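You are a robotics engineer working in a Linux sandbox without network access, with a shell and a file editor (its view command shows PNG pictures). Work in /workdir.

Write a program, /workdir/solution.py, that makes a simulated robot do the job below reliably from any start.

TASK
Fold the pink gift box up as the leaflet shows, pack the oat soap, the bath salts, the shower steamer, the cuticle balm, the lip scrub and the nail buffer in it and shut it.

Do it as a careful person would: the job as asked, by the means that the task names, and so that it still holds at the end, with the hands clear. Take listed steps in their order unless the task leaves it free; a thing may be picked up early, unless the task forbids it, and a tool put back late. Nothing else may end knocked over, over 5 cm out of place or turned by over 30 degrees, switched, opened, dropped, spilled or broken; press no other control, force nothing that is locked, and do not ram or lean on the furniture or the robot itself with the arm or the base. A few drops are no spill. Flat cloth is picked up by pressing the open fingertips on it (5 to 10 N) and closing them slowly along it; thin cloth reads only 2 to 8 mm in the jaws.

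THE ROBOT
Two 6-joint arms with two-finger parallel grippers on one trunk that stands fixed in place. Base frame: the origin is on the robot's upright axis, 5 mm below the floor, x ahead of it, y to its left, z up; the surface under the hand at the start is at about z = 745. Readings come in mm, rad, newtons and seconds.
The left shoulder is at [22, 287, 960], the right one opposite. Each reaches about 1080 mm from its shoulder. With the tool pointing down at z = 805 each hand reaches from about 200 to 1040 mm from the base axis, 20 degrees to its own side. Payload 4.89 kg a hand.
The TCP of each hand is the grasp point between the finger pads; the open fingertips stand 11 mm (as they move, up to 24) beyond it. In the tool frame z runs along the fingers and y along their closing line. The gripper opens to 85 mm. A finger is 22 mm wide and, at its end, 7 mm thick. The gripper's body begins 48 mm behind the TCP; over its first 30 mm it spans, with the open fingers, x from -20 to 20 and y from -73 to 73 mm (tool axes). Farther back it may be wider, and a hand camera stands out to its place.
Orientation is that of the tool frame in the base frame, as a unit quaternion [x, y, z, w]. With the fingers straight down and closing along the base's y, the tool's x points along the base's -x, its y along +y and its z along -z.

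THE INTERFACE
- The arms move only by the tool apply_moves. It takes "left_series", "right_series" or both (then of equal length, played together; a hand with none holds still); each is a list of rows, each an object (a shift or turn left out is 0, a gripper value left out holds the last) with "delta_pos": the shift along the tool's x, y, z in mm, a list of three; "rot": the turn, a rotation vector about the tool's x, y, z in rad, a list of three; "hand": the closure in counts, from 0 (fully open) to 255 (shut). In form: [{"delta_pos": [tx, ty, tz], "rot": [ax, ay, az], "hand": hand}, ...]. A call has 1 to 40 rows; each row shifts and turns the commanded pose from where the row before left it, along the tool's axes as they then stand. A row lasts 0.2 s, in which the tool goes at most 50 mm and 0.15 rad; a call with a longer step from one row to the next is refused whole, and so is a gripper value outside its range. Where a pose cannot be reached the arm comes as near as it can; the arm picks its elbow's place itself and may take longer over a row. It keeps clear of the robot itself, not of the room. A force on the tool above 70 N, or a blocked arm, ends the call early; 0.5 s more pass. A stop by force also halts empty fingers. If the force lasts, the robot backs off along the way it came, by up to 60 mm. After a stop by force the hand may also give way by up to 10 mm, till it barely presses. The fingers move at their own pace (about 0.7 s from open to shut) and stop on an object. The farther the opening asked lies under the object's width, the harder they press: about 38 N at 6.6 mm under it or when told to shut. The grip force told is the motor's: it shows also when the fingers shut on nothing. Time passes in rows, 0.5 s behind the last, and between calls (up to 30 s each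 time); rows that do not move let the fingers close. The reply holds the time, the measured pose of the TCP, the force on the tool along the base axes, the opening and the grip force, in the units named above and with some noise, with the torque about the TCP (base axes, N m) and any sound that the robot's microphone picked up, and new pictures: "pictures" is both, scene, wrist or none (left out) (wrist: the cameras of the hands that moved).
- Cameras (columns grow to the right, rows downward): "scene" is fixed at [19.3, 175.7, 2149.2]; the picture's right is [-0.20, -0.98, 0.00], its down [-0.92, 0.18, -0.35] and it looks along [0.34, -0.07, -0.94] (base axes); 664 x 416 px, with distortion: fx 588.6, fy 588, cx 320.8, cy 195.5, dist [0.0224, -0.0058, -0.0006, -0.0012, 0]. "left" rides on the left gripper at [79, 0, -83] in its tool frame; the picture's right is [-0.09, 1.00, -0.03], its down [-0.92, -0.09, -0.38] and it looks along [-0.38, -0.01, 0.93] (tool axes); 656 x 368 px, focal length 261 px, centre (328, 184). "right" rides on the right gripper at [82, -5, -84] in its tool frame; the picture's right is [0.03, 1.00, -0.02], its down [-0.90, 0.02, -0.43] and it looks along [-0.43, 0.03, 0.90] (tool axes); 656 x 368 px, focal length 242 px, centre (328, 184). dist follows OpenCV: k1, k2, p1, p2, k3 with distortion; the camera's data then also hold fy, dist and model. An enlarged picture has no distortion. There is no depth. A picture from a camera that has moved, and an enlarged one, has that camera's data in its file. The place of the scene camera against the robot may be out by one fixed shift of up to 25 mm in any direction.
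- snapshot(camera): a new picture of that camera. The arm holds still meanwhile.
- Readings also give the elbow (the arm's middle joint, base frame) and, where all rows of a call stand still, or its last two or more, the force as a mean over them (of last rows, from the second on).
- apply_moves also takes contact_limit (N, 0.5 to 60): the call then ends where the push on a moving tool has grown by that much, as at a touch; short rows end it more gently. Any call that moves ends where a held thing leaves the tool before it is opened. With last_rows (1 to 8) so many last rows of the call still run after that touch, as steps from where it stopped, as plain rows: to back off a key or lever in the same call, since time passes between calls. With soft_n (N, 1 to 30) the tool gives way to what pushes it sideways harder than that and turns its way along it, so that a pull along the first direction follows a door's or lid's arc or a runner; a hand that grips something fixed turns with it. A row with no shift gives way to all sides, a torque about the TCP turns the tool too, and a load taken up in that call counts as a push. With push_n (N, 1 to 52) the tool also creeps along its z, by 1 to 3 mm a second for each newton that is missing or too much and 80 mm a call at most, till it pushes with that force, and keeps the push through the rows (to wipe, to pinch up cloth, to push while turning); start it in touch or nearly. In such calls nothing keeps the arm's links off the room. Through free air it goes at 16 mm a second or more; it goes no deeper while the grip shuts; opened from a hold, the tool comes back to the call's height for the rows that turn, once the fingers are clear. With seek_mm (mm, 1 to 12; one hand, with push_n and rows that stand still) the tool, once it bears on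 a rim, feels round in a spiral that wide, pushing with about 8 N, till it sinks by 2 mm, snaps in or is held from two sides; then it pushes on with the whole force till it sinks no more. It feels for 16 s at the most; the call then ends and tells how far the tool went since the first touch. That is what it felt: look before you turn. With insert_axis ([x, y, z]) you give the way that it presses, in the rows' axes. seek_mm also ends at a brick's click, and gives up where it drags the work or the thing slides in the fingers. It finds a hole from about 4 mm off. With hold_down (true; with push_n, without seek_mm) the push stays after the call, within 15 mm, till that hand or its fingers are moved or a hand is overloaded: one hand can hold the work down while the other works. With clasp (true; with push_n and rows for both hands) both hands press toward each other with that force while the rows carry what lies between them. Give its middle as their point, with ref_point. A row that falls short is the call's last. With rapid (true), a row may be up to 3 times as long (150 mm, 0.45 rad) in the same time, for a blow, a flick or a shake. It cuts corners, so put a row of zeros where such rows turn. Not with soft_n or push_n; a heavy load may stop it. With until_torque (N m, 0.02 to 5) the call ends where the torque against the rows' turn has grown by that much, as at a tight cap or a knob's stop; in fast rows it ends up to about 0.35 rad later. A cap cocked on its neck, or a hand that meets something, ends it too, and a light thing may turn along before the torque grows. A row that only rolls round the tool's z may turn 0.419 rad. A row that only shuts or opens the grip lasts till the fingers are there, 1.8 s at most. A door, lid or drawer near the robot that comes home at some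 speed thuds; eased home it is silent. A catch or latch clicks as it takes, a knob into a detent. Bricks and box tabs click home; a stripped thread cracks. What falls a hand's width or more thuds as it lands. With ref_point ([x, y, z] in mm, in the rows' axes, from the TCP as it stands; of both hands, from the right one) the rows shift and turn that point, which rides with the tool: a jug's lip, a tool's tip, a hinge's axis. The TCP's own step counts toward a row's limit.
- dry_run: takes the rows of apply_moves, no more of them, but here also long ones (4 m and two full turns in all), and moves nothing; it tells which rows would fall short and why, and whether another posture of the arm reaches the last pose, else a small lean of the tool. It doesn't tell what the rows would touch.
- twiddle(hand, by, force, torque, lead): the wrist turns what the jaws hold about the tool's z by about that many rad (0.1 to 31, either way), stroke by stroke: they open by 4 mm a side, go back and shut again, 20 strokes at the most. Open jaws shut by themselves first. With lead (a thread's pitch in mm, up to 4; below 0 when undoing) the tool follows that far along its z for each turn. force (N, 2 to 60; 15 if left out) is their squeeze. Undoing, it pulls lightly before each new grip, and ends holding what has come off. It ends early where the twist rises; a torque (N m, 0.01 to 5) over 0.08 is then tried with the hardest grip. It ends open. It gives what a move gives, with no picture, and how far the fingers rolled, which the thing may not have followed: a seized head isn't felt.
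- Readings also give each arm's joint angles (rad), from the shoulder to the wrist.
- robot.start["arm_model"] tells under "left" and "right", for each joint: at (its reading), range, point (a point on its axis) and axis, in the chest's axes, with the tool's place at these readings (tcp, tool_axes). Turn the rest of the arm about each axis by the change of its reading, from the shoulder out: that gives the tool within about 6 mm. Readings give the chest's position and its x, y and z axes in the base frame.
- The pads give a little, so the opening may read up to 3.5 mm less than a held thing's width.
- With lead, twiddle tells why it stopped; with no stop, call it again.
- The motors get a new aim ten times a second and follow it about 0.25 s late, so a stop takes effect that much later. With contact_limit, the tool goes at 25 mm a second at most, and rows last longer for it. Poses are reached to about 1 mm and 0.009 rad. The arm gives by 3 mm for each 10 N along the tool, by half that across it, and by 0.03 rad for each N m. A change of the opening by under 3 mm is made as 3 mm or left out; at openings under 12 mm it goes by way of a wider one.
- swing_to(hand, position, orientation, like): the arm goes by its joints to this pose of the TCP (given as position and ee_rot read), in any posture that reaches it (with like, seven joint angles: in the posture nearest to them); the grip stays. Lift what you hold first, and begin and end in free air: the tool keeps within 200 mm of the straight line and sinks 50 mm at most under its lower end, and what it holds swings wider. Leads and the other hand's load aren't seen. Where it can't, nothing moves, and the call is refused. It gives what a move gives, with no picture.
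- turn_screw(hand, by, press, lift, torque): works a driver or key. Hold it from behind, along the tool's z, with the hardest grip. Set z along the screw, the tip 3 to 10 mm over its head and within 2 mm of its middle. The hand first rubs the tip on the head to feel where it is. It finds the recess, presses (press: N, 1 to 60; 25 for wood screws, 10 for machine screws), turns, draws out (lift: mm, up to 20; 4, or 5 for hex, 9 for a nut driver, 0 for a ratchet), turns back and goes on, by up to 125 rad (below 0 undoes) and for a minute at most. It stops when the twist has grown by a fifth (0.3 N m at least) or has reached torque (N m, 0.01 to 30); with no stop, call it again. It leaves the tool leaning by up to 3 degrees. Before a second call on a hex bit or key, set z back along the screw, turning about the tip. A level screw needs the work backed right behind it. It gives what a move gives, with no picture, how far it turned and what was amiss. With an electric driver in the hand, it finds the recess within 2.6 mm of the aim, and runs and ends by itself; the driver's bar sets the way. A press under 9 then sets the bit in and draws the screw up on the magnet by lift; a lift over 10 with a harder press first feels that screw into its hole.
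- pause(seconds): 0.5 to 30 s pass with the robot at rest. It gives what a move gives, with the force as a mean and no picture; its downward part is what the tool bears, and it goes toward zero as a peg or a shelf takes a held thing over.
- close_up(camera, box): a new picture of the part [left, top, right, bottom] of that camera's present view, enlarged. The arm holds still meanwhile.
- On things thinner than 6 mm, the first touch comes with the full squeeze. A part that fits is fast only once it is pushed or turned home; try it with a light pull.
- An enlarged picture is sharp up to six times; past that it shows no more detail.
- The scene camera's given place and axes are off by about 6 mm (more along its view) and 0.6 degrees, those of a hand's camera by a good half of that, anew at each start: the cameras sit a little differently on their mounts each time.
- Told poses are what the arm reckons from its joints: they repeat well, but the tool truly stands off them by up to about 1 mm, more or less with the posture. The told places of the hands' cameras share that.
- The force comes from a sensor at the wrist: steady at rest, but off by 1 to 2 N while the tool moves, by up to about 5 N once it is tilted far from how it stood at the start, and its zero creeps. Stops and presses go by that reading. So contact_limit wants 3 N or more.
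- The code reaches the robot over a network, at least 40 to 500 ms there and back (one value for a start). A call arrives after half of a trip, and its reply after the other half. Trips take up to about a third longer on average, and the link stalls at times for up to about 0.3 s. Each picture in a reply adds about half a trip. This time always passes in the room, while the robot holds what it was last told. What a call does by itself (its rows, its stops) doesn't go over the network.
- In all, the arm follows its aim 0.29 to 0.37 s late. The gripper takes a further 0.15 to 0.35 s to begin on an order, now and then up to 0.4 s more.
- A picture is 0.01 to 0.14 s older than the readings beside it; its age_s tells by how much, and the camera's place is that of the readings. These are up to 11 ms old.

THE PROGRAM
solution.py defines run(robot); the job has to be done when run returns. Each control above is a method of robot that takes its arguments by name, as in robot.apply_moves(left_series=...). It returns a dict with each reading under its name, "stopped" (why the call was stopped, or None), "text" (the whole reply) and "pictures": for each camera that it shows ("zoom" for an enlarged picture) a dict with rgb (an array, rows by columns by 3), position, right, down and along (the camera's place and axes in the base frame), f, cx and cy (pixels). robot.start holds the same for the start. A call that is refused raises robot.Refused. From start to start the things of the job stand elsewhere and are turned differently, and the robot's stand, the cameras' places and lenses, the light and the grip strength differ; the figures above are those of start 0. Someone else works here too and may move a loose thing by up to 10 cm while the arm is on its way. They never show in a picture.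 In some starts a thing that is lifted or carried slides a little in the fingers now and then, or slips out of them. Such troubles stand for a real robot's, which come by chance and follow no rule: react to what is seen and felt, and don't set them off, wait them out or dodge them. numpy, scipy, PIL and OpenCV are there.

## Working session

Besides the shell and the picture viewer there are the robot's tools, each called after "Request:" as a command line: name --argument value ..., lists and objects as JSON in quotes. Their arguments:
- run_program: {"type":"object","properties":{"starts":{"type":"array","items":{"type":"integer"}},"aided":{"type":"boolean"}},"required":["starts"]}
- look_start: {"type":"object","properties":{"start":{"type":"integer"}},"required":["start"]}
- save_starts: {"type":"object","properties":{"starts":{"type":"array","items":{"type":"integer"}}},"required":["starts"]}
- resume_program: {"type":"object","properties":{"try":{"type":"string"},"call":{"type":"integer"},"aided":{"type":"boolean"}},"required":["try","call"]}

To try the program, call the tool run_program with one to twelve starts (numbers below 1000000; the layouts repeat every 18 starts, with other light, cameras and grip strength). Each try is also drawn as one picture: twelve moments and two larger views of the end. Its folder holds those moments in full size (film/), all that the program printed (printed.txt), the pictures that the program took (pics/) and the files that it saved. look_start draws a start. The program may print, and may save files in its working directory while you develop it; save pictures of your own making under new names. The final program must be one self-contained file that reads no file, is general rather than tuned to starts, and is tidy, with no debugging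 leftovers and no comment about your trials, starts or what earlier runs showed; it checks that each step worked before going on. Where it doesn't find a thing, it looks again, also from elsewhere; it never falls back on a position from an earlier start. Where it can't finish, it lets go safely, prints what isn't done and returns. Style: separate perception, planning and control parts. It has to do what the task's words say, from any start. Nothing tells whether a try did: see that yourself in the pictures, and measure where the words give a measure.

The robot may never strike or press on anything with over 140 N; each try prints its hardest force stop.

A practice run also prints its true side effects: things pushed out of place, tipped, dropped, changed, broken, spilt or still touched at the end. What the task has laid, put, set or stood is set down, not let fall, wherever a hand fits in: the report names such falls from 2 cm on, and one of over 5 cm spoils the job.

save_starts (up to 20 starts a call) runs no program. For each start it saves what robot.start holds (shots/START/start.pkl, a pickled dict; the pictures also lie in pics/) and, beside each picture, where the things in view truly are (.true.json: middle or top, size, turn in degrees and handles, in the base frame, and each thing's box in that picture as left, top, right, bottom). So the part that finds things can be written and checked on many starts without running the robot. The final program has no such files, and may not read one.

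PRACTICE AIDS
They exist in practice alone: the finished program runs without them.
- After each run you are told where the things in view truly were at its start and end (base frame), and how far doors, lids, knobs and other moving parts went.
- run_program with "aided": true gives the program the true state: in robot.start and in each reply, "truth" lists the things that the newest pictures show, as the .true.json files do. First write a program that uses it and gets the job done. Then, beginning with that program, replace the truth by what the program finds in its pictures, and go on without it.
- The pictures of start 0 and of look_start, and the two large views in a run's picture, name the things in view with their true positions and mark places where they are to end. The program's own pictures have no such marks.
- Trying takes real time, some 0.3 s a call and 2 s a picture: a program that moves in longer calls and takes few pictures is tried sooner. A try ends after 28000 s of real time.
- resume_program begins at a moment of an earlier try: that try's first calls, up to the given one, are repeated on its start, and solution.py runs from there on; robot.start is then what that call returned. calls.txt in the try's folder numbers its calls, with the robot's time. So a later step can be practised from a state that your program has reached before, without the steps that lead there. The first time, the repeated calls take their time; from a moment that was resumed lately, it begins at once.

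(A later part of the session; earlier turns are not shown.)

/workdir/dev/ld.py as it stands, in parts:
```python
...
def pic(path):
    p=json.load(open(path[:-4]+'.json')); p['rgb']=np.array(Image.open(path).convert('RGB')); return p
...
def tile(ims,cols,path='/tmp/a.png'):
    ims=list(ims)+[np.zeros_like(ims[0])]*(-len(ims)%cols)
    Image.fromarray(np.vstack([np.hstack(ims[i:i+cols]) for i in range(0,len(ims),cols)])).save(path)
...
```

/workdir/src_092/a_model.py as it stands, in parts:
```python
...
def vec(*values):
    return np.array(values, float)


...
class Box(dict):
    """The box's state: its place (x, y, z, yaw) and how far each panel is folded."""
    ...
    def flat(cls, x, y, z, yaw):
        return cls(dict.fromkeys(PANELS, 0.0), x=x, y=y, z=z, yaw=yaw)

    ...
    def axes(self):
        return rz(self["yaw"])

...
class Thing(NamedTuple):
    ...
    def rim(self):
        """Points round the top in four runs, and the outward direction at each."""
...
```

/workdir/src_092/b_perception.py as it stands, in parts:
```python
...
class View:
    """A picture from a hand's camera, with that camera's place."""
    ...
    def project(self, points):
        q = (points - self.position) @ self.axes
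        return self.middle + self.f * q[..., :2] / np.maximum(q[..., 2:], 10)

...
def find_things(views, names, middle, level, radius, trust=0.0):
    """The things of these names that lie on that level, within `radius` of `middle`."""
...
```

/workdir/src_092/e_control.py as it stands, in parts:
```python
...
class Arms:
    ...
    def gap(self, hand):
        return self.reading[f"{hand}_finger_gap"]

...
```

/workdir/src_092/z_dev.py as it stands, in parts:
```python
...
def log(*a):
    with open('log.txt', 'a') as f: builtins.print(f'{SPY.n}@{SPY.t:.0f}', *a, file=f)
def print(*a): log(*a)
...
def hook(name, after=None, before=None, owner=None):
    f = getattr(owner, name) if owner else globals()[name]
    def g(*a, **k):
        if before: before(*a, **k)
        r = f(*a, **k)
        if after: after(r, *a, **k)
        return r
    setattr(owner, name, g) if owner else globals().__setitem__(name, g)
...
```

```bash
cd /workdir; ls runs/092_start3000/pics | grep png | tail -62 | tr '\n' ' '; cat dev/ld.py; sed -n 1,110p src/a_model.py
```

```text
538_right.png 540_right.png 548_right.png 551_left.png 559_right.png 561_right.png 568_right.png 571_left.png 579_right.png 581_right.png 589_right.png 594_left.png 597_right.png 599_right.png 601_right.png 608_right.png 611_left.png 620_right.png 622_right.png 629_right.png 632_left.png 640_right.png 642_right.png 649_right.png 654_left.png 657_right.png 660_right.png 662_right.png 669_right.png 674_left.png 677_right.png 679_right.png 681_right.png 688_right.png 694_left.png 697_right.png 699_right.png 701_right.png 708_right.png 713_left.png 716_right.png 718_right.png 720_right.png 727_right.png 733_left.png 736_right.png 738_right.png 740_right.png 747_right.png 752_left.png 755_right.png 757_right.png 759_right.png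 767_right.png 772_left.png 775_right.png 777_right.png 779_right.png 786_right.png 791_left.png 794_right.png 796_right.png import pickle,json,glob,time,sys
from PIL import Image
for f in sorted(glob.glob('/workdir/src/[a-y]_*.py')): exec(compile(open(f).read(),f,'exec'))
np.set_printoptions(suppress=True,precision=1,linewidth=200)
def start(s): return pickle.load(open(f'/workdir/shots/{s}/start.pkl','rb'))
def truth(s):
    T={}
    for c in ('scene','left','right'):
        d=json.load(open(f'/workdir/shots/{s}/pics/000_{c}.true.json')); T.update({t['name']:t for t in (d if isinstance(d,list) else d['things'])})
    return T
def tbox(s):
    T=truth(s)['pink gift box']; return Box.flat(*T['centre'][:2],T['centre'][2]-1,T['yaw'])
def pic(path):
    p=json.load(open(path[:-4]+'.json')); p['rgb']=np.array(Image.open(path).convert('RGB')); return p
def overlay(v,box,k=2):
    im=cv2.resize(v.rgb.astype(np.uint8),None,fx=k,fy=k,interpolation=cv2.INTER_CUBIC)
    for q in v.project(box.edges()[0]):
        if abs(q).max()<2000: cv2.circle(im,tuple(np.round((q+.5)*k-.5).astype(int).tolist()),1,(0,0,255),-1)
    return im
def loadall(p):
    o=[]
    with open(p,'rb') as f:
        try:
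            while 1: o.append(pickle.load(f))
        except EOFError: return o
def snaps(run):
    """call number -> picture file"""
    calls=[int(l.split()[0]) for l in open(f'/workdir/runs/{run}/calls.txt') if 'snapshot' in l]
    fs=[f for f in sorted(glob.glob(f'/workdir/runs/{run}/pics/*.png'),key=lambda f:int(f.split('/')[-1].split('_')[0])) if '/000_' not in f]
    return dict(zip(calls[::-1],fs[::-1]))
def tile(ims,cols,path='/tmp/a.png'):
    ims=list(ims)+[np.zeros_like(ims[0])]*(-len(ims)%cols)
    Image.fromarray(np.vstack([np.hstack(ims[i:i+cols]) for i in range(0,len(ims),cols)])).save(path)
def getview(run,n,mounts,box):
    f=snaps(run)[n]; h='left' if 'left' in f else 'right'; return View(h,pic(f),mounts[h],box)
def marks(v,box,k=1.5):
    im=cv2.resize(v.rgb.astype(np.uint8),None,fx=k,fy=k,interpolation=cv2.INTER_CUBIC)
    cs,_=cv2.findContours(cv2.resize(v.silhouette(box.faces()),None,fx=k,fy=k),cv2.RETR_LIST,cv2.CHAIN_APPROX_NONE); cv2.drawContours(im,cs,-1,(0,0,255),1)
    for q in match_outline(v,box,4).pixels: cv2.circle(im,tuple(np.round((q+.5)*k-.5).astype(int).tolist()),2,(0,255,0),-1)
    return im
def evid(v,k=1.5): return cv2.resize(np.dstack([(v.evidence*110+128).astype(np.uint8)]*3),None,fx=k,fy=k)
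"""Fold a gift box from its flat blank, pack six things in it and shut it.

The parts: geometry (frames, the box, the things), perception (hand cameras),
planning (reach, clearance, which hand does what), control (moves, touch) and the job.
Lengths are in mm, angles in degrees, forces in newtons.

The box's frame has its origin on the table under the middle of the floor, y toward
the lid and x toward the side wall that is farther from the robot.
"""
import itertools
import re
from functools import partial
from typing import NamedTuple, Optional

import cv2
import numpy as np
from scipy.optimize import least_squares
from scipy.spatial.transform import Rotation


# ======================================================================== geometry

HANDS = ("left", "right")
OTHER = {"left": "right", "right": "left"}
DOWN = np.diag([-1.0, 1.0, -1.0])
TIP = 24.0              # the shut fingertips, beyond the TCP
FINGER = 11.0           # half a finger's width
OPEN = 85.0


class Failure(Exception):
    """A step of the job could not be done."""


def vec(*values):
    return np.array(values, float)


def sin(angle):
    return np.sin(np.radians(angle))


def cos(angle):
    return np.cos(np.radians(angle))


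def wrap(angle, period=360.0):
    return (angle + period / 2) % period - period / 2


def bearing(v):
    return np.degrees(np.arctan2(v[..., 1], v[..., 0]))


def turn(axis, angle=1.0):
    return cv2.Rodrigues(np.radians(np.asarray(axis, float) * angle))[0]


def rx(angle):
    return turn((1, 0, 0), angle)


def ry(angle):
    return turn((0, 1, 0), angle)


def rz(angle):
    return turn((0, 0, 1), angle)


def lean(toward, angle):
    """The turn that leans an upright hand's wrist toward that bearing."""
    return turn((-sin(toward), cos(toward), 0), angle)


def tip_reach(gap):
    """How far the fingertips stand beyond the TCP at that opening."""
    return TIP - 13 * (gap / OPEN) ** 2.5


class Pose(NamedTuple):
    """Place and axes of a TCP, and the opening to ask for on the way there."""
    p: np.ndarray
    R: np.ndarray
    gap: Optional[float] = None

    def point(self, at=(0, 0, TIP)):
        return self.p + self.R @ at

    def shifted(self, by):
        return self._replace(p=self.p + by)

    def raised(self, by):
        return self.shifted(vec(0, 0, by))

    def opened(self, gap):
        return self._replace(gap=gap)


def tool(point, rotation, at=(0, 0, TIP), gap=None):
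    """The pose, turned so from straight down, that puts the tool's point `at` on `point`."""
    R = rotation @ DOWN
    return Pose(np.asarray(point, float) - R @ at, R, gap)


CARD = 1.5
HALF_X, HALF_Y, HEIGHT = 95.7, 89.7, 52.3       # the tray, from crease to crease
RIM = HEIGHT + CARD                             # the top of the doubled front wall
LID_X, LID_START, LID_END = 92.3, 141.3, 313.5
FLAP = 44.6                                     # the depth of the lid's wings and tuck flap
```

```bash
cd /workdir; grep -n "def plan_transfer" src/d_planning.py; sed -n '/^def next_slot/,$p' src/d_planning.py; sed -n '/^class Kind/,$p' src/a_model.py
```

```text
446:def plan_transfer(room, box, thing, others, packed):
def next_slot(packed, thing):
    """The place for a thing in its row of the tray, next to the packed ones, given by their rims."""
    y = next(y for y, names in ROWS.items() if thing.name in names)
    end = min([ROW_END] + [rim[:, 0].min() - 4 for rim in packed if abs(rim[:, 1] - y).min() < 28])
    return vec(end - thing.kind.length * (1 + thing.scale) / 4, y, CARD)


def in_tray(box, thing):
    return bool((abs(box.local(thing.top)[:2]) < (HALF_X, HALF_Y)).all())


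def clear_of_flaps(rim):
    """Whether a thing in the tray leaves room for the lid's wings and tuck flap."""
    return abs(rim[:, 0]).max() < ROW_END + 7 and rim[:, 1].min() > 18 - HALF_Y


def plan_transfer(room, box, thing, others, packed):
    """The grip across a thing that clears its neighbours and reaches its slot in the tray."""
    kind, gap, slot = thing.kind, thing.kind.width * thing.scale + 16, next_slot(packed, thing)
    period = 15 if kind.round else 90 if kind.width == kind.length else 180
    foot = vec(*thing.top[:2], room.level + (CARD if in_tray(box, thing) else BOARD))
    card = box.edges()[0]
    walls = np.vstack([card[card[:, 2] > box["z"] + 20], foot + 1e4])
    neighbours = np.vstack([other.rim()[0] for other in others] + [box.point(rim) for rim in packed] + [walls[::2]])
    options = []
    for way in pack_task().ways:
        put = box.pose(way.pose(way.motion.at(slot, 0, gap - 8)))
        putting = Arm("right", put.p, put.R)
        margin = access(room, "right", [put])[0] + min(putting.distance(walls), 5) - way.cost
        picks = [way.pose(way.motion.at(foot, thing.yaw + by, gap)) for by in range(0, 360, period)]
        picking = Arm("right", *stack(picks))
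        free = np.minimum(picking.distance(neighbours, gap - 20), 14)
        scores = access(room, "right", picks) + 2 * free - abs(picking.yaw - putting.yaw) / 45
        best = np.argmax(scores)
        options.append(Transfer(picks[best], put, free[best], scores[best] + margin))
    return max(options, key=lambda transfer: transfer.score)

class Kind(NamedTuple):
    """A thing's usual size, and its colour against the table as (log red/green, log blue/green)."""
    width: float
    length: float
    height: float
    round: bool
    colour: tuple


KINDS = {
    "oat soap": Kind(38, 54, 22, False, (0.05, -0.16)),
    "bath salts": Kind(36, 50, 25, False, (-0.36, 0.38)),
    "shower steamer": Kind(36, 36, 24, False, (-0.42, -0.22)),
    "cuticle balm": Kind(38, 38, 19, True, (0.08, -0.6)),
    "lip scrub": Kind(40, 40, 22, True, (0.8, 0.14)),
    "nail buffer": Kind(24, 60, 22, False, (-0.7, 0.18)),
}
BOARD = 6.0                                     # the thickness of the board under the things


class Thing(NamedTuple):
    """A thing as seen: the middle of its top, and the bearing of its long side."""
    name: str
    top: np.ndarray
    yaw: float
    scale: float
    score: float

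    @property
    def kind(self):
        return KINDS[self.name]

    def rim(self):
        """Points round the top in four runs, and the outward direction at each."""
        if self.kind.round:
            angles = np.arange(0, 360, 360 / 32)
            normals = np.column_stack([cos(angles), sin(angles), 0 * angles])
            points = normals
        else:
            normals = np.repeat([(1, 0, 0), (0, 1, 0), (-1, 0, 0), (0, -1, 0)], 8, axis=0)
            points = normals + normals[:, [1, 0, 2]] * np.tile(np.linspace(-0.85, 0.85, 8), 4)[:, None]
        half, axes = vec(self.kind.length, self.kind.width, 0) * self.scale / 2, rz(self.yaw)
        return self.top + points * half @ axes.T, normals @ axes.T
```

```bash
cd /workdir; cat > /tmp/v.py <<'E'
exec(open('dev/ld.py').read())
ims=[np.array(Image.open(f'runs/092_start3000/pics/{n}_right.png').convert('RGB')) for n in (581,589,642,649,740,747)]
tile(ims,2)
E
python3 /tmp/v.py
```

```text
(no output)
```

View /tmp/a.png

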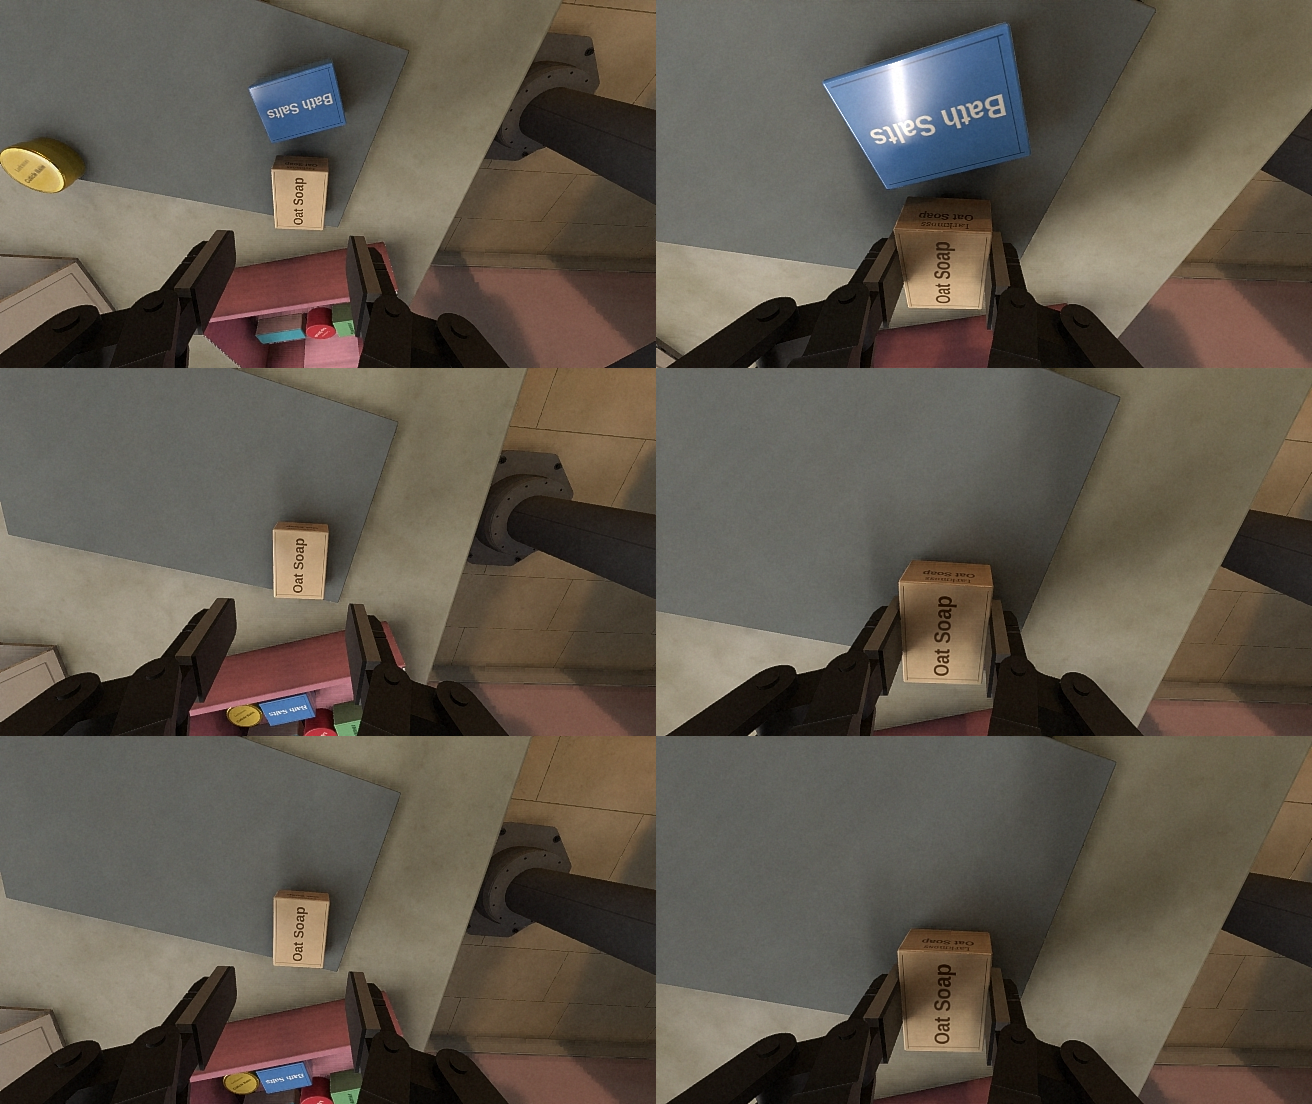

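```bash
cd /workdir; sed -n '1,3p;640,652p' runs/092_start3000/calls.txt | cut -c1-260; cat runs/092_start3000/pics/649_right.json | head -c 900; ls shots | tr '\n' ' '; ls dev
```

```text
1 1.9 s apply_moves
2 4.1 s apply_moves
3 6.9 s apply_moves
640 1314.7 s snapshot
641 1318.4 s apply_moves
642 1318.5 s snapshot
643 1325.0 s apply_moves
644 1325.2 s snapshot
645 1326.3 s apply_moves
646 1327.3 s apply_moves
647 1329.6 s apply_moves
648 1331.5 s apply_moves
649 1332.8 s apply_moves
650 1335.0 s apply_moves
651 1335.1 s snapshot
652 1337.1 s apply_moves
{"position": [770.8, -134.0, 856.9], "right": [-0.9935, -0.1075, 0.0381], "down": [-0.086, 0.9254, 0.369], "along": [-0.0749, 0.3633, -0.9287], "f": 234.4, "cx": 328.0, "cy": 184.0, "age_s": 0.094}0 1 10 100 101 1013 104 105 106 107 108 109 11 111 112 12 13 14 15 16 17 18 19 2 25 3 31 4 43 49 5 50007 6 7 8 9 accept.py
base.py
e1.py
e2.py
e3.py
e3_close.py
e3_tip.py
edge.json
edge_eval.py
fake.py
fakeall.sh
foot.json
fronts.py
holds.py
kin.py
ld.py
lifts.py
looks_eval.py
mk.py
mk.sh
mkx.py
mont.py
near_edge.py
pre.py
prim.py
prim_040.py
rolls.py
rolls2.py
showlook.py
sub.py
things_eval.py
why.py
x1.py
x_card.py
x_drop.py
x_front.py
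x_roll.py
x_shut.py
x_walk.py
```

Request:
save_starts --starts '[3000,3002]'

```text
start 3000: the simulator could not run this start; take another
start 3002: the simulator could not run this start; take another
```

```bash
cd /workdir; grep -n "GRIP_HEIGHT" src/*.py | head; sed -n '/^class Pack/,/^class /p' src/c_motions.py | head -40; grep -n "^class" src/c_motions.py; cat dev/things_eval.py; cat src/z_dev.py; cat dev/mk.py
```

```text
src/c_motions.py:215:GRIP_HEIGHT = 7.0       # of the fingertips, over a thing's foot
src/c_motions.py:223:        return tool(foot + vec(0, 0, GRIP_HEIGHT), rz(yaw) @ ry(-self.tilt), (0, 0, tip_reach(gap)), gap)
src/e_control.py:290:        ground = hand.touch(pick.raised(FINGER * abs(pick.R[2, 0]) - GRIP_HEIGHT).opened(gap), 6)
src/f_job.py:5:OVER_THINGS = 40 + GRIP_HEIGHT              # the fingertips' heights while they carry a thing
src/f_job.py:6:OVER_WALLS = RIM + 14 + GRIP_HEIGHT
src/f_job.py:325:        self.travel("right", gate.raised(height - GRIP_HEIGHT), height)
src/f_job.py:327:        hand.move(gate.raised(OVER_WALLS - GRIP_HEIGHT), put.raised(OVER_WALLS - GRIP_HEIGHT), put.raised(35), step=35)
5:class Probe:
16:class Flap(NamedTuple):
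57:class FrontLift(NamedTuple):
83:class Fork(NamedTuple):
101:class Pinch(NamedTuple):
121:class Roll(NamedTuple):
168:class Shut(NamedTuple):
201:class Push(NamedTuple):
218:class Carry(NamedTuple):
exec(open('/workdir/dev/ld.py').read())
import os
runs=sorted(sum((glob.glob(f'runs/{p}_*') for p in sys.argv[1:]),[]))
seen=set()
for r in runs:
    r=r[5:]; s=int(r.split('start')[1])
    if s in seen: continue
    seen.add(s)
    S=[x for x in loadall(f'runs/{r}/states.pkl') if x['n']>=25]
    if not S: continue
    st=S[0]; box=Box(st['box']); T=truth(s%18)
    if 23 not in snaps(r): continue
    views=[getview(r,n,st['mounts'],box) for n in (23,25)]
    F=find_things(views,list(KINDS),box.origin-(0,350,0),box['z']+BOARD,240,0.001)
    print(s,' '.join(f"{k.split()[1]}:{t.score:.2f}"+(f"{e.round().astype(int).tolist()}" if bad else '') for k,t in F.items() if (bad:=k in T and abs(e:=t.top[:2]-T[k]['centre'][:2]).max()>4.5) or t.score<0.42 or 'soap' in k),*[f'-{k.split()[1]}' for k in KINDS if k not in F],end=' | ',flush=True)


# ---------------------------------------------------------------- dev only
import pickle, base64, traceback, builtins
from PIL import Image
np.set_printoptions(suppress=True, precision=1, linewidth=200)
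PLACE = ("x", "y", "yaw")
STATE = None; UNTIL = 99
ONLY = None
class Spy:
    def __init__(s, r): s.r = r; s.start = r.start; s.Refused = r.Refused; s.n = 0; s.T = {}; s.t = 0; s.N = {}
    def __getattr__(s, name):
        def f(**k):
            s.n += 1; o = getattr(s.r, name)(**k); s.t = o.get('time', s.t)
            if o.get('pictures'):
                for t in o.get('truth') or []:
                    key = t['name'].replace('pink gift ', '').replace('box ', ''); s.T[key] = t; s.N[key] = s.n
            if o.get('stopped') and 'as was asked' not in o['stopped']: log('  STOP', o['stopped'][:150])
            for l in o['text'].split('\n'):
                if l.startswith('heard') or (name == 'apply_moves' and not re.match(r'(time|head pan|left_|right_|\w+ joints allow|chest|stop|$)', l)): log('  TXT', l[:200])
            return o
        return f
def log(*a):
    with open('log.txt', 'a') as f: builtins.print(f'{SPY.n}@{SPY.t:.0f}', *a, file=f)
def print(*a): log(*a)
NAMES = {k: k.replace('near', 'left').replace('far', 'right') for k in PANELS}
NAMES.update({'near wall': 'left side', 'far wall': 'right side', 'near wing': 'left lid wing', 'far wing': 'right lid wing', 'tuck flap': 'lid flap'})
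def tplace():
    T = {k: t for k, t in SPY.T.items() if SPY.N[k] >= SPY.n - 1}
    L = {'left side': (-95.7, 0), 'right side': (95.7, 0), 'front wall': (0, -89.7), 'back wall': (0, 89.7)}
    P = [L[k] for k in L if k in T]; W = [T[k]['pivot'][:2] for k in L if k in T]
    if 'box' in T: P += [(0, 0)]; W += [T['box']['centre'][:2]]
    if len(P) < 2: return None
    P = np.array(P) @ (1, 1j); W = np.array(W) @ (1, 1j)
    q = np.sum((W - W.mean()) * np.conj(P - P.mean())); q /= abs(q); c = W.mean() - q * P.mean()
    return vec(c.real, c.imag, np.degrees(np.angle(q)))
def compare(box):
    t = tplace(); e = vec(*[box[k] for k in PLACE])
    o = f"at{e.round().astype(int).tolist()}" + ('' if t is None else f" err{(e - t).round(1).tolist()}")
    for k in PANELS:
        tv = SPY.T.get(NAMES[k], {}).get('now') if SPY.N.get(NAMES[k], -9) >= SPY.n - 1 else None
        if (abs(box[k]) > 1.5 or abs(tv or 0) > 1.5) and not (abs(box[k] - 90) < 1.5 and abs((90 if tv is None else tv) - 90) < 2.5):
            o += f" {''.join(w[0] for w in k.split())}{'g' * ('wing' in k)}={box[k]:.0f}" + ('' if tv is None else f'/{tv:.0f}')
    return o.replace(', ', ',')
def hook(name, after=None, before=None, owner=None):
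    f = getattr(owner, name) if owner else globals()[name]
    def g(*a, **k):
        if before: before(*a, **k)
        r = f(*a, **k)
        if after: after(r, *a, **k)
        return r
    setattr(owner, name, g) if owner else globals().__setitem__(name, g)
def state(j): return dict(box=dict(j.box), mounts=j.mounts, room=tuple(j.room), things={k: tuple(t) for k, t in j.things.items()}, clicks=j.arms.clicks, n=SPY.n)
def keep(name, o):
    with open(name + '.pkl', 'ab') as f: pickle.dump(o, f)
hook('locate', lambda r, v, b, s: (log(f'look {r.points} {r.share:.2f}', compare(r.box)), keep('looks', dict(n=SPY.n, box=dict(b), sought=s, fit=dict(r.box), mounts=JOB.mounts, T={k: t for k, t in SPY.T.items() if SPY.N[k] == SPY.n}))))
hook('confirm', lambda r, j, h, **k: log(f'  confirm {LAST[0].points} {LAST[0].share:.2f}', compare(LAST[0].box).split(' ')[1:2]), owner=Bench)
LAST = [None]
hook('fit_outline', lambda r, *a: LAST.__setitem__(0, r))
hook('follow_edge', lambda r, h, m, p, z: log(f'  lift {r} push{p:.1f} z{z:.1f}'))
def trace(r, h, *poses, **k):
    with open('trace.txt', 'a') as f: builtins.print(SPY.n, h.name[0], poses[-1].point().round(1), 'off', h.beyond(poses[-1]), 'F', h.force(), 'O', h.arms.force(OTHER[h.name]) @ h.box.axes, 'g', h.arms.gap(h.name), file=f)
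hook('move', trace, owner=Hand)
hook('find_things', lambda r, *a: log('  things', ' '.join(f"{k.split()[1]}:{t.score:.2f}" + (f"{(t.top[:2] - SPY.T[k]['centre'][:2]).round().astype(int).tolist()}" if k in SPY.T else '') for k, t in r.items()).replace(', ', ',')))
hook('press', lambda r, h, p, f: log(f'  press {h.force().round()}'), owner=Hand)
hook('touch', lambda r, h, p, s: log(f'  touch {h.name} {r:.1f}'), owner=Hand)
def _plan(j, task, work, check=False):
    p = j.plan(task); h = p.hold and p.hold.pose
    keep('states', dict(state(j), step=None))
    log(f"{type(p.way.motion).__name__} {p.way.hand}{' flip' * p.way.flipped} m{p.margin:.0f}" + (f" hold{h.point()[:2].round()} to{bearing(-h.R[:, 2]):.0f}/{np.degrees(np.arccos(-h.R[2, 2])):.0f} cam{bearing(h.R[:, 0]):.0f}" if h else ''))
hook('perform', before=_plan, owner=Bench)
hook('survey', lambda r, j: log('survey', compare(j.box), f"z{j.box['z']:.1f}", SPY.T.get('box', {}).get('centre'), j.mounts, f"far{j.room.far - j.box['x']:.0f}"), owner=Bench)
_check = Arms._check_arrival
def check(a, hands):
    aims = dict(a.aim)
    try: _check(a, hands)
    except Setback:
        for h in hands: log('  ASTRAY', h, aims[h].p, a.pose(h).p - aims[h].p, Rotation.from_matrix(a.pose(h).R @ aims[h].R.T).as_rotvec(degrees=True), a.force(h), a.reading[h + '_joint angles'])
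        raise
Arms._check_arrival = check
_run, _steps = run, Job.steps
def steps(j):
    global JOB; JOB = j; first = 0
    if STATE:
        s = pickle.loads(base64.b64decode(STATE)); first = s['step']; SPY.n = s['n']
        j.box, j.mounts, j.room, j.things, j.arms.clicks = Box(s['box']), s['mounts'], Room(*s['room']), {k: Thing(*t) for k, t in s['things'].items()}, s['clicks']
    def one(i, f):
        log(f'STEP {i}'); keep('states', dict(state(j), step=i)); f()
    return [(n, partial(one, i, f)) for i, (n, f) in enumerate(_steps(j))][first:UNTIL] if not ONLY else [(n, partial(one, i, f)) for i, (n, f) in enumerate(_steps(j)) if i in ONLY]
Job.steps = steps
def run(robot):
    global SPY; SPY = Spy(robot)
    try: _run(SPY)
    except Exception: log(traceback.format_exc()[-900:])
    builtins.print([l[:90] for l in open('log.txt') if 'setback' in l or 'not done' in l or 'Error' in l][:4])
"""mk.py [final] | [until=N] [from=RUN:STEP[:CALL]]"""
import sys,glob,pickle,base64
A=dict((a.split('=')+[1])[:2] for a in sys.argv[1:])
s='\n'.join(open(f).read().rstrip('\n')+'\n\n' for f in sorted(glob.glob('/workdir/src/[a-y]_*.py'))).rstrip('\n')+'\n'
def loadall(p):
    o=[]
    with open(p,'rb') as f:
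        try:
            while 1: o.append(pickle.load(f))
        except EOFError: return o
if 'final' not in A:
    z=open('/workdir/src/z_dev.py').read(); st=None
    if 'from' in A:
        r,k,*c=A['from'].split(':'); S=loadall(f'/workdir/runs/{r}/states.pkl')
        S=[x for x in S if (x['n']==int(c[0]) if c else x['step']==int(k))][0]; S['step']=int(k); print('call',S['n'])
        st=base64.b64encode(pickle.dumps(S)).decode()
    s+=z.replace('STATE = None; UNTIL = 99',f"STATE = {st!r}; UNTIL = {A.get('until',99)}")
    if 'only' in A: s=s.replace('ONLY = None',f"ONLY = [{A['only']}]")
    if 'extra' in A: s+=open(A['extra']).read()
open('/workdir/solution.py','w').write(s); compile(s,'s','exec')
```

```bash
cd /workdir; cat > /tmp/v.py <<'E'
exec(open('dev/ld.py').read())
box=Box.flat(700,100,740,0)
ims=[]
for a,b in ((581,589),(642,649),(740,747)):
    V=[View('right',pic(f'runs/092_start3000/pics/{n}_right.png'),np.zeros(6),box) for n in (a,b)]
    v=V[1]; 
    tcp=v.position+v.axes@(np.array([[0.03,1,-.02],[-.9,.02,-.43],[-.43,.03,.9]])@-vec(82,-5,-84))
    level=tcp[2]-20-7
    for v,r in zip(V,(25,45)):
        t=find_things([v],['oat soap'],tcp,level,r,0.4)['oat soap']
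        print(tcp,t.top-tcp,t.yaw,t.scale,t.score)
        im=v.rgb.astype(np.uint8).copy()
        for q in v.project(t.rim()[0]): cv2.circle(im,tuple(np.round(q).astype(int).tolist()),2,(0,255,0),-1)
        ims.append(im)
tile(ims,2)
E
python3 /tmp/v.py
```

```text
[758.3 -61.  767.1] [19.5 -5.5 -5. ] 88.0 1.09 0.24913094167738398
[758.3 -61.  767.1] [26.  36.5 -5. ] 10.0 1.03 0.3473735908356184
[758.4 -58.8 767.8] [19.5  4.5 -5. ] 91.0 1.09 0.2346905158720092
[758.4 -58.8 767.8] [16.  40.5 -5. ] 174.0 1.03 0.36554424928581614
[757.9 -58.6 767.8] [20.  5. -5.] 91.0 1.09 0.24253691454318796
[757.9 -58.6 767.8] [17.  41.5 -5. ] 171.0 1.06 0.36724539948831547
```

View /tmp/a.png

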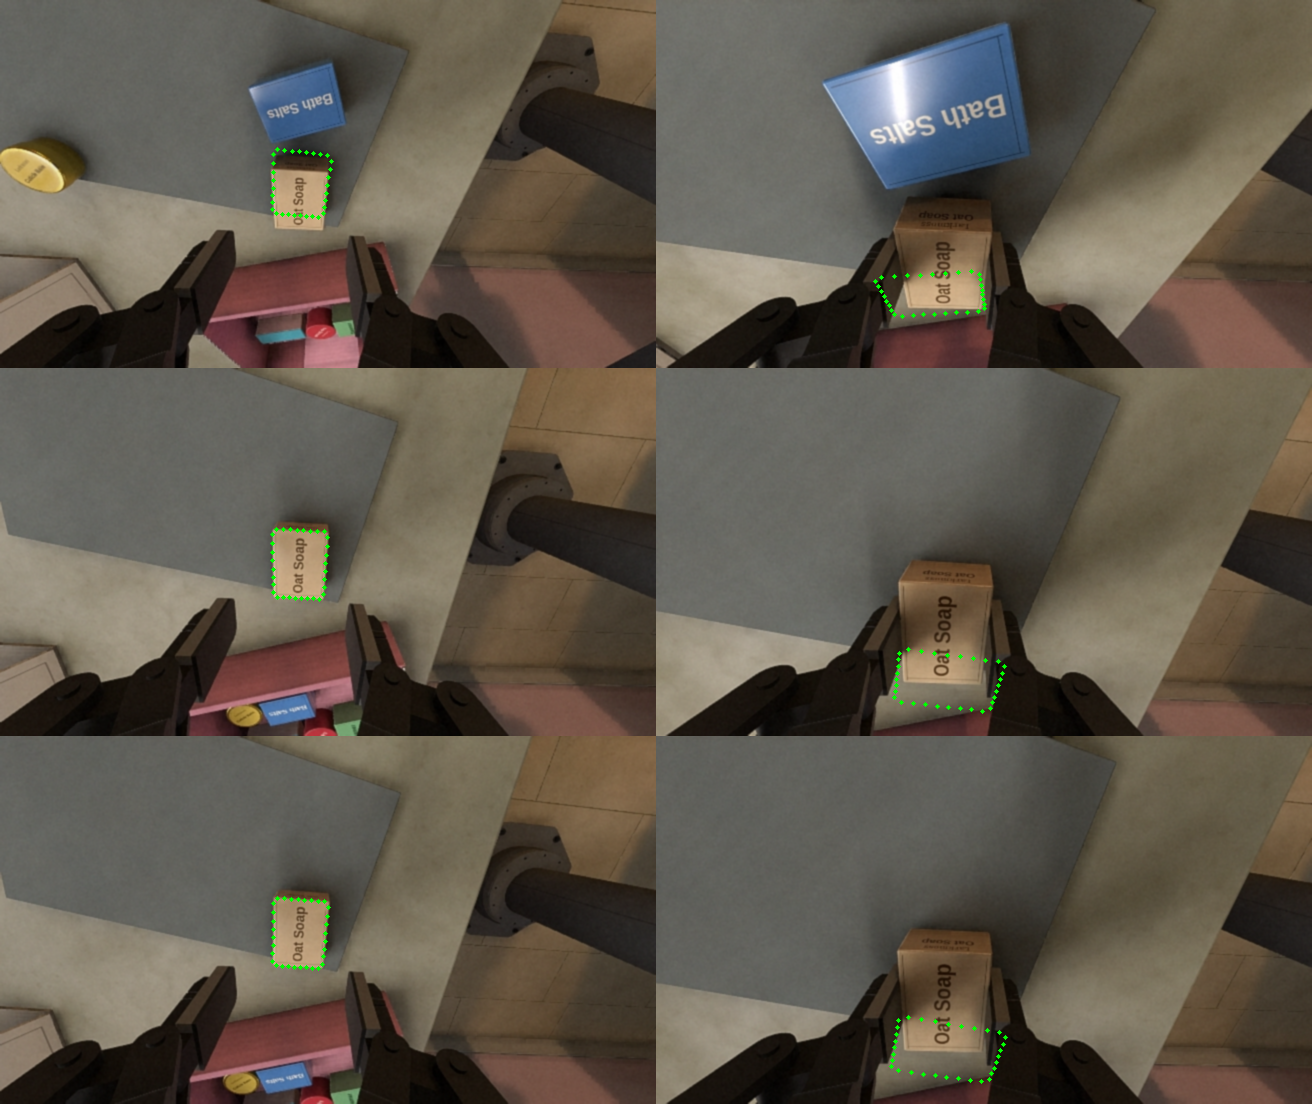

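```bash
cd /workdir; for r in runs/08[5-9]_* runs/07[7-9]_*; do [ -f $r/log.txt ] && echo -n "${r:5} " && grep -E "things soap:[0-9.]+(\[[-0-9,]*\])?$" $r/log.txt | awk '{printf "%s ", $3}' && echo; done | grep soap | sed 's/soap://g' | head -50; grep -h -E "things [a-z]+:[0-9.]+(\[[-0-9,]*\])?$" runs/08[5-9]_*/log.txt | awk '{print $3}' | awk -F'[:[]' '$2<0.35' | tr '\n' ' '
```

```text
087_start2010 0.76[-1,0] 0.68[-3,-1] 0.80[0,2] 
087_start2065 0.81[1,0] 0.64[1,-1] 0.82[2,0] 
087_start2073 0.86[0,1] 0.82[0,1] 0.84[1,0] 
087_start2074 0.69[0,1] 0.67[0,0] 0.69[0,1] 
087_start2076 0.81[-1,1] 0.68[-1,0] 0.68[0,0] 
087_start2078 0.79[1,0] 0.48[1,1] 0.79[2,0] 
087_start2079 0.82[0,1] 0.59[1,0] 0.79[0,1] 
087_start2080 0.69[1,1] 0.48[3,0] 0.50[2,1] 
087_start2083 0.73[1,0] 0.39[0,0] 0.77[1,0] 
087_start2086 0.60[0,-1] 0.48[-1,-2] 0.80[-1,1] 
087_start2088 0.71[0,0] 0.49[0,1] 0.71[1,1] 
078_start2005 0.67[0,0] 0.46[0,0] 0.75[0,0] 
078_start2011 0.79[0,0] 0.57[0,1] 0.82[1,1] 
078_start2020 0.41[0,2] 0.68[1,2] 0.72[1,1] 
078_start2026 0.80[0,0] 0.52[1,0] 0.75[2,0] 
078_start2027 0.80[-1,1] 0.61[-1,1] 0.71[-1,1] 
078_start2028 0.82[-1,0] 0.74[-1,-1] 0.87[0,1] 
078_start2032 0.73[-1,-1] 0.42[-1,-2] 0.70[-2,0] 0.52[-4,-2] 0.78[-2,0] 
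078_start2042 0.80[0,0] 0.78[1,0] 0.47[1,1] 0.79[-1,-2] 0.83[0,0] 0.52[0,1] 0.82[1,1] 
steamer:0.31[0,3] scrub:0.34[2,1] balm:0.33[-2,9] scrub:0.33[0,0] steamer:0.28[3,-1] 
```

```bash
cd /workdir; cat > /tmp/v.py <<'E'
exec(open('dev/ld.py').read())
box=Box.flat(700,2000,740,0)
np.set_printoptions(precision=2)
for r in sorted(glob.glob('runs/092_*')):
    fs=sorted(glob.glob(r+'/pics/*_right.png'),key=lambda f:int(f.split('/')[-1].split('_')[0]))[1:]
    o=[]
    for f in fs[:5]+fs[-20:]:
        v=View('right',pic(f),np.zeros(6),box); t=np.log(v.table[[0,2]]/v.table[1])
        o.append(f"{'H' if v.position[2]>1060 else ''}{v.table[1]:.0f}({100*t[0]:.0f},{100*t[1]:.0f})")
    print(r[-4:],*o[:5],'|',*o[5:14])
E
python3 /tmp/v.py
```

```text
3000 H122(6,-17) H122(8,-21) H128(7,-21) H117(8,-21) H118(9,-22) | 106(0,-8) 105(1,-7) H135(6,-18) H122(8,-22) 106(0,-8) 109(1,-7) H126(6,-18) H128(8,-22) 101(0,-8)
3001 H131(20,-18) H143(16,-24) H155(17,-24) H131(16,-24) H133(17,-24) | 149(16,-24) 120(18,-26) 118(23,-31) 132(17,-24) 137(18,-30) 110(20,-29) 140(17,-25) 130(18,-26) 116(18,-22)
3002 H220(13,-16) H186(10,-17) H200(13,-17) H203(10,-16) H173(13,-21) | H203(11,-16) H176(11,-17) 235(7,-15) 219(8,-14) 209(10,-15) 208(10,-17) 216(9,-17) 214(10,-16) 199(10,-17)
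3003 H207(-3,-14) H161(-2,-17) H183(-2,-15) H155(-2,-15) H134(-0,-13) | 187(-4,-12) 169(-3,-14) 158(0,-15) 146(-7,-8) 167(-3,-15) 156(-2,-16) 182(-3,-15) 176(-2,-13) 171(-2,-17)
3005 H156(11,-10) H128(12,-13) H146(12,-11) H140(11,-11) H138(12,-13) | H143(11,-11) H134(12,-12) 127(-0,-6) 131(-0,-6) 148(12,-12) 140(9,-9) 148(-1,-7) 152(12,-12) 134(13,-13)
3007 H143(10,-17) H122(13,-21) H140(12,-21) H130(13,-20) H118(15,-26) | H125(13,-20) H136(14,-25) 126(14,-23) 127(14,-23) 152(11,-20) 116(16,-22) 126(14,-23) 159(11,-20) 152(12,-21)
3008 H163(4,-7) H154(3,-6) H161(5,-8) H155(4,-7) H157(4,-9) | 204(1,-3) 179(2,-4) 182(2,-7) 195(2,-8) 189(2,-4) 191(2,-6) 206(1,-3) 190(2,-4) 150(3,-6)
3010 H181(15,-10) H141(15,-11) H144(15,-14) H153(15,-12) H151(17,-17) | H149(15,-12) H143(16,-16) 153(17,-14) 158(14,-10) 132(32,-1) 162(15,-14) 152(15,-13) 163(15,-13) 167(16,-15)
3011 H135(13,-7) H104(13,-8) H122(13,-8) H104(13,-6) H106(16,-7) | H109(15,-7) H119(14,-7) 106(13,-7) 120(12,-3) 112(13,-7) 120(13,-5) 116(12,-3) 123(12,-6) 108(12,-4)
3013 H200(3,-9) H186(6,-12) H194(4,-11) H176(3,-11) H205(5,-10) | H166(3,-11) H188(5,-10) 210(4,-10) 208(4,-10) 182(6,-12) 189(7,-11) 142(-10,-3) 183(6,-12) 212(4,-11)
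3014 H142(9,-17) H130(7,-20) H122(11,-31) H129(9,-18) H115(8,-17) | H132(9,-18) H114(8,-19) 111(7,-20) 106(4,-21) 130(7,-19) 127(11,-23) 141(7,-16) 117(7,-19) 117(10,-20)
3017 H203(13,-10) H167(8,-16) H190(10,-21) H159(9,-15) H148(10,-16) | 172(9,-18) 168(8,-16) 192(8,-18) 207(8,-16) 175(9,-16) 178(8,-17) 165(8,-17) 171(8,-17) 178(10,-17)
```

```bash
cd /workdir; cat dev/sub.py; cat >> src/z_dev.py <<'E'
hook('take_hold', lambda r, h, p, k: log(f"  GRIP {k.width} gap{h.arms.gap(h.name)} F{h.arms.reading['right_grasp_force']}"))
hook('sight', lambda r, j, t, *a: log('  TRUE', {k: v for k, v in SPY.T.get(t.name, {}).items() if k not in ('box', 'name', 'handles')}), owner=Bench)
E
python3 dev/mk.py only=0,7
```

```text
def sub(f,*pairs):
    import glob
    p=glob.glob(f'/workdir/src/{f}_*.py')[0]; s=open(p).read()
    for a,b in zip(pairs[::2],pairs[1::2]):
        if isinstance(a,tuple):
            i=s.index(a[0]); j=s.index(a[1],i+1) if a[1] else len(s); s=s[:i]+b+s[j:]
        else:
            assert a in s,a; s=s.replace(a,b)
    open(p,'w').write(s)
```

Request:
run_program --starts '[3002,3020]' --aided true

```text
start 3002: the program ran to its end; ended at 255 s after 150 calls; force stops 0; side effects: none; picture: runs/094_start3002/film.png
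truly, at the start (base frame, mm): pink gift box middle [383.0, 185.0, 742.0], turned -12.0 degrees; oat soap middle [314.0, -64.0, 758.0], turned 99.0 degrees; pink gift box inside top [383.0, 186.0, 743.0], turned -12.0 degrees; bath salts middle [296.0, -124.0, 759.0], turned -55.0 degrees; shower steamer middle [500.0, -114.0, 758.0], turned -29.0 degrees; cuticle balm middle [377.0, -142.0, 756.0], turned -129.0 degrees; lip scrub middle [394.0, -73.0, 757.0], turned 99.0 degrees; nail buffer middle [461.0, -168.0, 758.0], turned -67.0 degrees; coral towel middle [621.0, -360.0, 763.0], its own corners [[579.0, -247.0, 747.0], [542.0, -356.0, 747.0], [523.0, -475.0, 748.0], [611.0, -266.0, 784.0]], 29% lying open; gift box leaflet middle [721.0, 200.0, 874.0], turned -82.0 degrees; pink gift box right lid wing middle [543.0, 387.0, 742.0], turned to 0.0 degrees (shut 90.0, open 0.0); pink gift box right back ear middle [526.0, 271.0, 742.0], turned to 0.0 degrees (shut 90.0, open 0.0); pink gift box right side middle [502.0, 159.0, 742.0], turned to 0.0 degrees (shut 90.0, open 0.0); pink gift box lid middle [432.0, 407.0, 742.0], turned to 0.0 degrees (shut 90.0, open 0.0); pink gift box back wall middle [408.0, 298.0, 742.0], turned to -0.0 degrees (shut 90.0, open 0.0); pink gift box lid flap middle [455.0, 513.0, 742.0], turned to 0.0 degrees (shut 90.0, open 0.0)
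truly, at the end (base frame, mm): pink gift box middle [383.0, 185.0, 742.0], turned -12.0 degrees; oat soap middle [339.0, 166.0, 754.0], turned 78.0 degrees; pink gift box inside top [383.0, 186.0, 743.0], turned -12.0 degrees; bath salts middle [390.0, 155.0, 756.0], turned -102.0 degrees; shower steamer middle [339.0, 225.0, 755.0], turned -12.0 degrees; cuticle balm middle [439.0, 144.0, 752.0], turned -129.0 degrees; lip scrub middle [448.0, 202.0, 753.0], turned 98.0 degrees; nail buffer middle [393.0, 213.0, 754.0], turned -102.0 degrees; coral towel middle [621.0, -360.0, 763.0], its own corners [[579.0, -247.0, 747.0], [542.0, -356.0, 747.0], [523.0, -475.0, 748.0], [611.0, -266.0, 784.0]], 29% lying open; gift board middle [393.0, -122.0, 744.0], turned -103.0 degrees; pink gift box lid flap middle [455.0, 513.0, 742.0], turned to 0.0 degrees (shut 90.0, open 0.0); pink gift box lid middle [432.0, 407.0, 742.0], turned to -0.0 degrees (shut 90.0, open 0.0); pink gift box right lid wing middle [543.0, 387.0, 742.0], turned to 0.0 degrees (shut 90.0, open 0.0)
truly, parts that move: pink gift box right lid wing turns from 90 (shut) to 0 (open) degrees: 0 at the start, 0 to 0 on the way, 0 at the end; pink gift box right back ear turns from 90 (shut) to 0 (open) degrees: 0 at the start, 0 to 0 on the way, 0 at the end; pink gift box right side turns from 90 (shut) to 0 (open) degrees: 0 at the start, 0 to 0 on the way, 0 at the end; pink gift box lid turns from 90 (shut) to 0 (open) degrees: 0 at the start, 0 to 0 on the way, -0 at the end; pink gift box back wall turns from 90 (shut) to 0 (open) degrees: -0 at the start, -0 to -0 on the way, 0 at the end; pink gift box lid flap turns from 90 (shut) to 0 (open) degrees: 0 at the start, 0 to 0 on the way, 0 at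 the end; pink gift box front wall turns from 90 (shut) to 0 (open) degrees: -0 at the start, -0 to -0 on the way, 0 at the end; pink gift box left side turns from 90 (shut) to 0 (open) degrees: 0 at the start, 0 to 0 on the way, 0 at the end
[]

start 3020: the program ran to its end; ended at 324 s after 170 calls; force stops 0; side effects: none; picture: runs/094_start3020/film.png
truly, at the start (base frame, mm): pink gift box middle [383.0, 185.0, 742.0], turned -12.0 degrees; oat soap middle [314.0, -64.0, 758.0], turned 99.0 degrees; pink gift box inside top [383.0, 186.0, 743.0], turned -12.0 degrees; bath salts middle [296.0, -124.0, 759.0], turned -55.0 degrees; shower steamer middle [500.0, -114.0, 758.0], turned -29.0 degrees; cuticle balm middle [377.0, -142.0, 756.0], turned -129.0 degrees; lip scrub middle [394.0, -73.0, 757.0], turned 99.0 degrees; nail buffer middle [461.0, -168.0, 758.0], turned -67.0 degrees; gift box leaflet middle [721.0, 200.0, 874.0], turned -82.0 degrees; coral towel middle [621.0, -360.0, 763.0], its own corners [[579.0, -247.0, 747.0], [542.0, -356.0, 747.0], [523.0, -475.0, 748.0], [611.0, -266.0, 784.0]], 29% lying open; pink gift box right back ear middle [526.0, 271.0, 742.0], turned to 0.0 degrees (shut 90.0, open 0.0); pink gift box right side middle [502.0, 159.0, 742.0], turned to 0.0 degrees (shut 90.0, open 0.0); pink gift box right lid wing middle [543.0, 387.0, 742.0], turned to 0.0 degrees (shut 90.0, open 0.0); pink gift box back wall middle [408.0, 298.0, 742.0], turned to -0.0 degrees (shut 90.0, open 0.0); pink gift box right front ear middle [477.0, 45.0, 742.0], turned to -0.0 degrees (shut 90.0, open 0.0); pink gift box lid middle [432.0, 407.0, 742.0], turned to 0.0 degrees (shut 90.0, open 0.0)
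truly, at the end (base frame, mm): pink gift box middle [383.0, 185.0, 742.0], turned -12.0 degrees; oat soap middle [338.0, 165.0, 754.0], turned 78.0 degrees; pink gift box inside top [383.0, 186.0, 743.0], turned -12.0 degrees; bath salts middle [391.0, 154.0, 756.0], turned -102.0 degrees; shower steamer middle [407.0, 210.0, 755.0], turned -12.0 degrees; cuticle balm middle [439.0, 145.0, 752.0], turned -129.0 degrees; lip scrub middle [449.0, 201.0, 753.0], turned 104.0 degrees; nail buffer middle [357.0, 221.0, 754.0], turned -102.0 degrees; coral towel middle [621.0, -360.0, 763.0], its own corners [[579.0, -247.0, 747.0], [542.0, -356.0, 747.0], [523.0, -475.0, 748.0], [611.0, -266.0, 784.0]], 29% lying open; gift board middle [394.0, -122.0, 744.0], turned -103.0 degrees; pink gift box lid flap middle [455.0, 513.0, 742.0], turned to 0.0 degrees (shut 90.0, open 0.0); pink gift box lid middle [432.0, 407.0, 742.0], turned to -0.0 degrees (shut 90.0, open 0.0); pink gift box right lid wing middle [543.0, 387.0, 742.0], turned to 0.0 degrees (shut 90.0, open 0.0)
truly, parts that move: pink gift box right back ear turns from 90 (shut) to 0 (open) degrees: 0 at the start, 0 to 0 on the way, 0 at the end; pink gift box right side turns from 90 (shut) to 0 (open) degrees: 0 at the start, 0 to 0 on the way, 0 at the end; pink gift box right lid wing turns from 90 (shut) to 0 (open) degrees: 0 at the start, 0 to 0 on the way, 0 at the end; pink gift box back wall turns from 90 (shut) to 0 (open) degrees: -0 at the start, -0 to -0 on the way, 0 at the end; pink gift box right front ear turns from 90 (shut) to 0 (open) degrees: -0 at the start, -0 to -0 on the way, 0 at the end; pink gift box lid turns from 90 (shut) to 0 (open) degrees: 0 at the start, 0 to 0 on the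 way, -0 at the end; pink gift box lid flap turns from 90 (shut) to 0 (open) degrees: 0 at the start, 0 to 0 on the way, 0 at the end; pink gift box front wall turns from 90 (shut) to 0 (open) degrees: -0 at the start, -0 to -0 on the way, 0 at the end
['80@160 setback with the nail buffer: the grip was amiss\n']
```

```bash
cd /workdir; grep -h GRIP runs/094_*/log.txt; grep -h TRUE runs/094_start3002/log.txt | head -3 | cut -c1-300; ls runs/092_start3002/pics | grep png | tail -42 | tr '\n' ' '; tail -3 runs/092_start3002/calls.txt; grep -v -E "s (apply_moves|snapshot|pause)$" runs/092_start3002/calls.txt | head
```

```text
37@80   GRIP 38 gap36.4 F41.7
57@110   GRIP 40 gap39.2 F41.8
77@141   GRIP 24 gap25.6 F42.0
97@173   GRIP 36 gap31.6 F34.3
117@204   GRIP 36 gap30.4 F41.6
137@234   GRIP 38 gap34.0 F41.8
37@86   GRIP 40 gap38.7 F32.6
57@120   GRIP 38 gap36.4 F32.3
97@198   GRIP 36 gap34.1 F33.3
117@233   GRIP 36 gap32.8 F32.6
137@267   GRIP 38 gap36.8 F32.4
157@300   GRIP 24 gap25.6 F33.2
31@70   TRUE {'centre': [377.0, -142.0, 756.0], 'size': [37.0, 37.0, 19.0], 'yaw': -129.0, 'tilt': 0, 'foot_top_z': [747.0, 765.0]}
38@80   TRUE {'centre': [377.0, -140.0, 756.0], 'size': [37.0, 37.0, 19.0], 'yaw': -129.0, 'tilt': 0, 'foot_top_z': [747.0, 765.0]}
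49@97   TRUE {'centre': [439.0, 144.0, 752.0], 'size': [37.0, 37.0, 19.0], 'yaw': -129.0, 'tilt': 0, 'foot_top_z': [743.0, 762.0]}
339_left.png 343_right.png 353_left.png 363_left.png 393_left.png 396_left.png 404_left.png 414_left.png 442_left.png 451_left.png 480_left.png 483_right.png 485_right.png 487_right.png 495_right.png 498_left.png 506_right.png 508_right.png 515_right.png 518_left.png 527_right.png 529_right.png 536_right.png 539_left.png 547_right.png 549_right.png 556_right.png 559_left.png 568_right.png 570_right.png 577_right.png 580_left.png 588_right.png 590_right.png 597_right.png 601_left.png 609_right.png 612_left.png 614_left.png 622_left.png 626_left.png 645_left.png 589 1283.9 s apply_moves
590 1284.1 s snapshot
591 1287.2 s apply_moves
```

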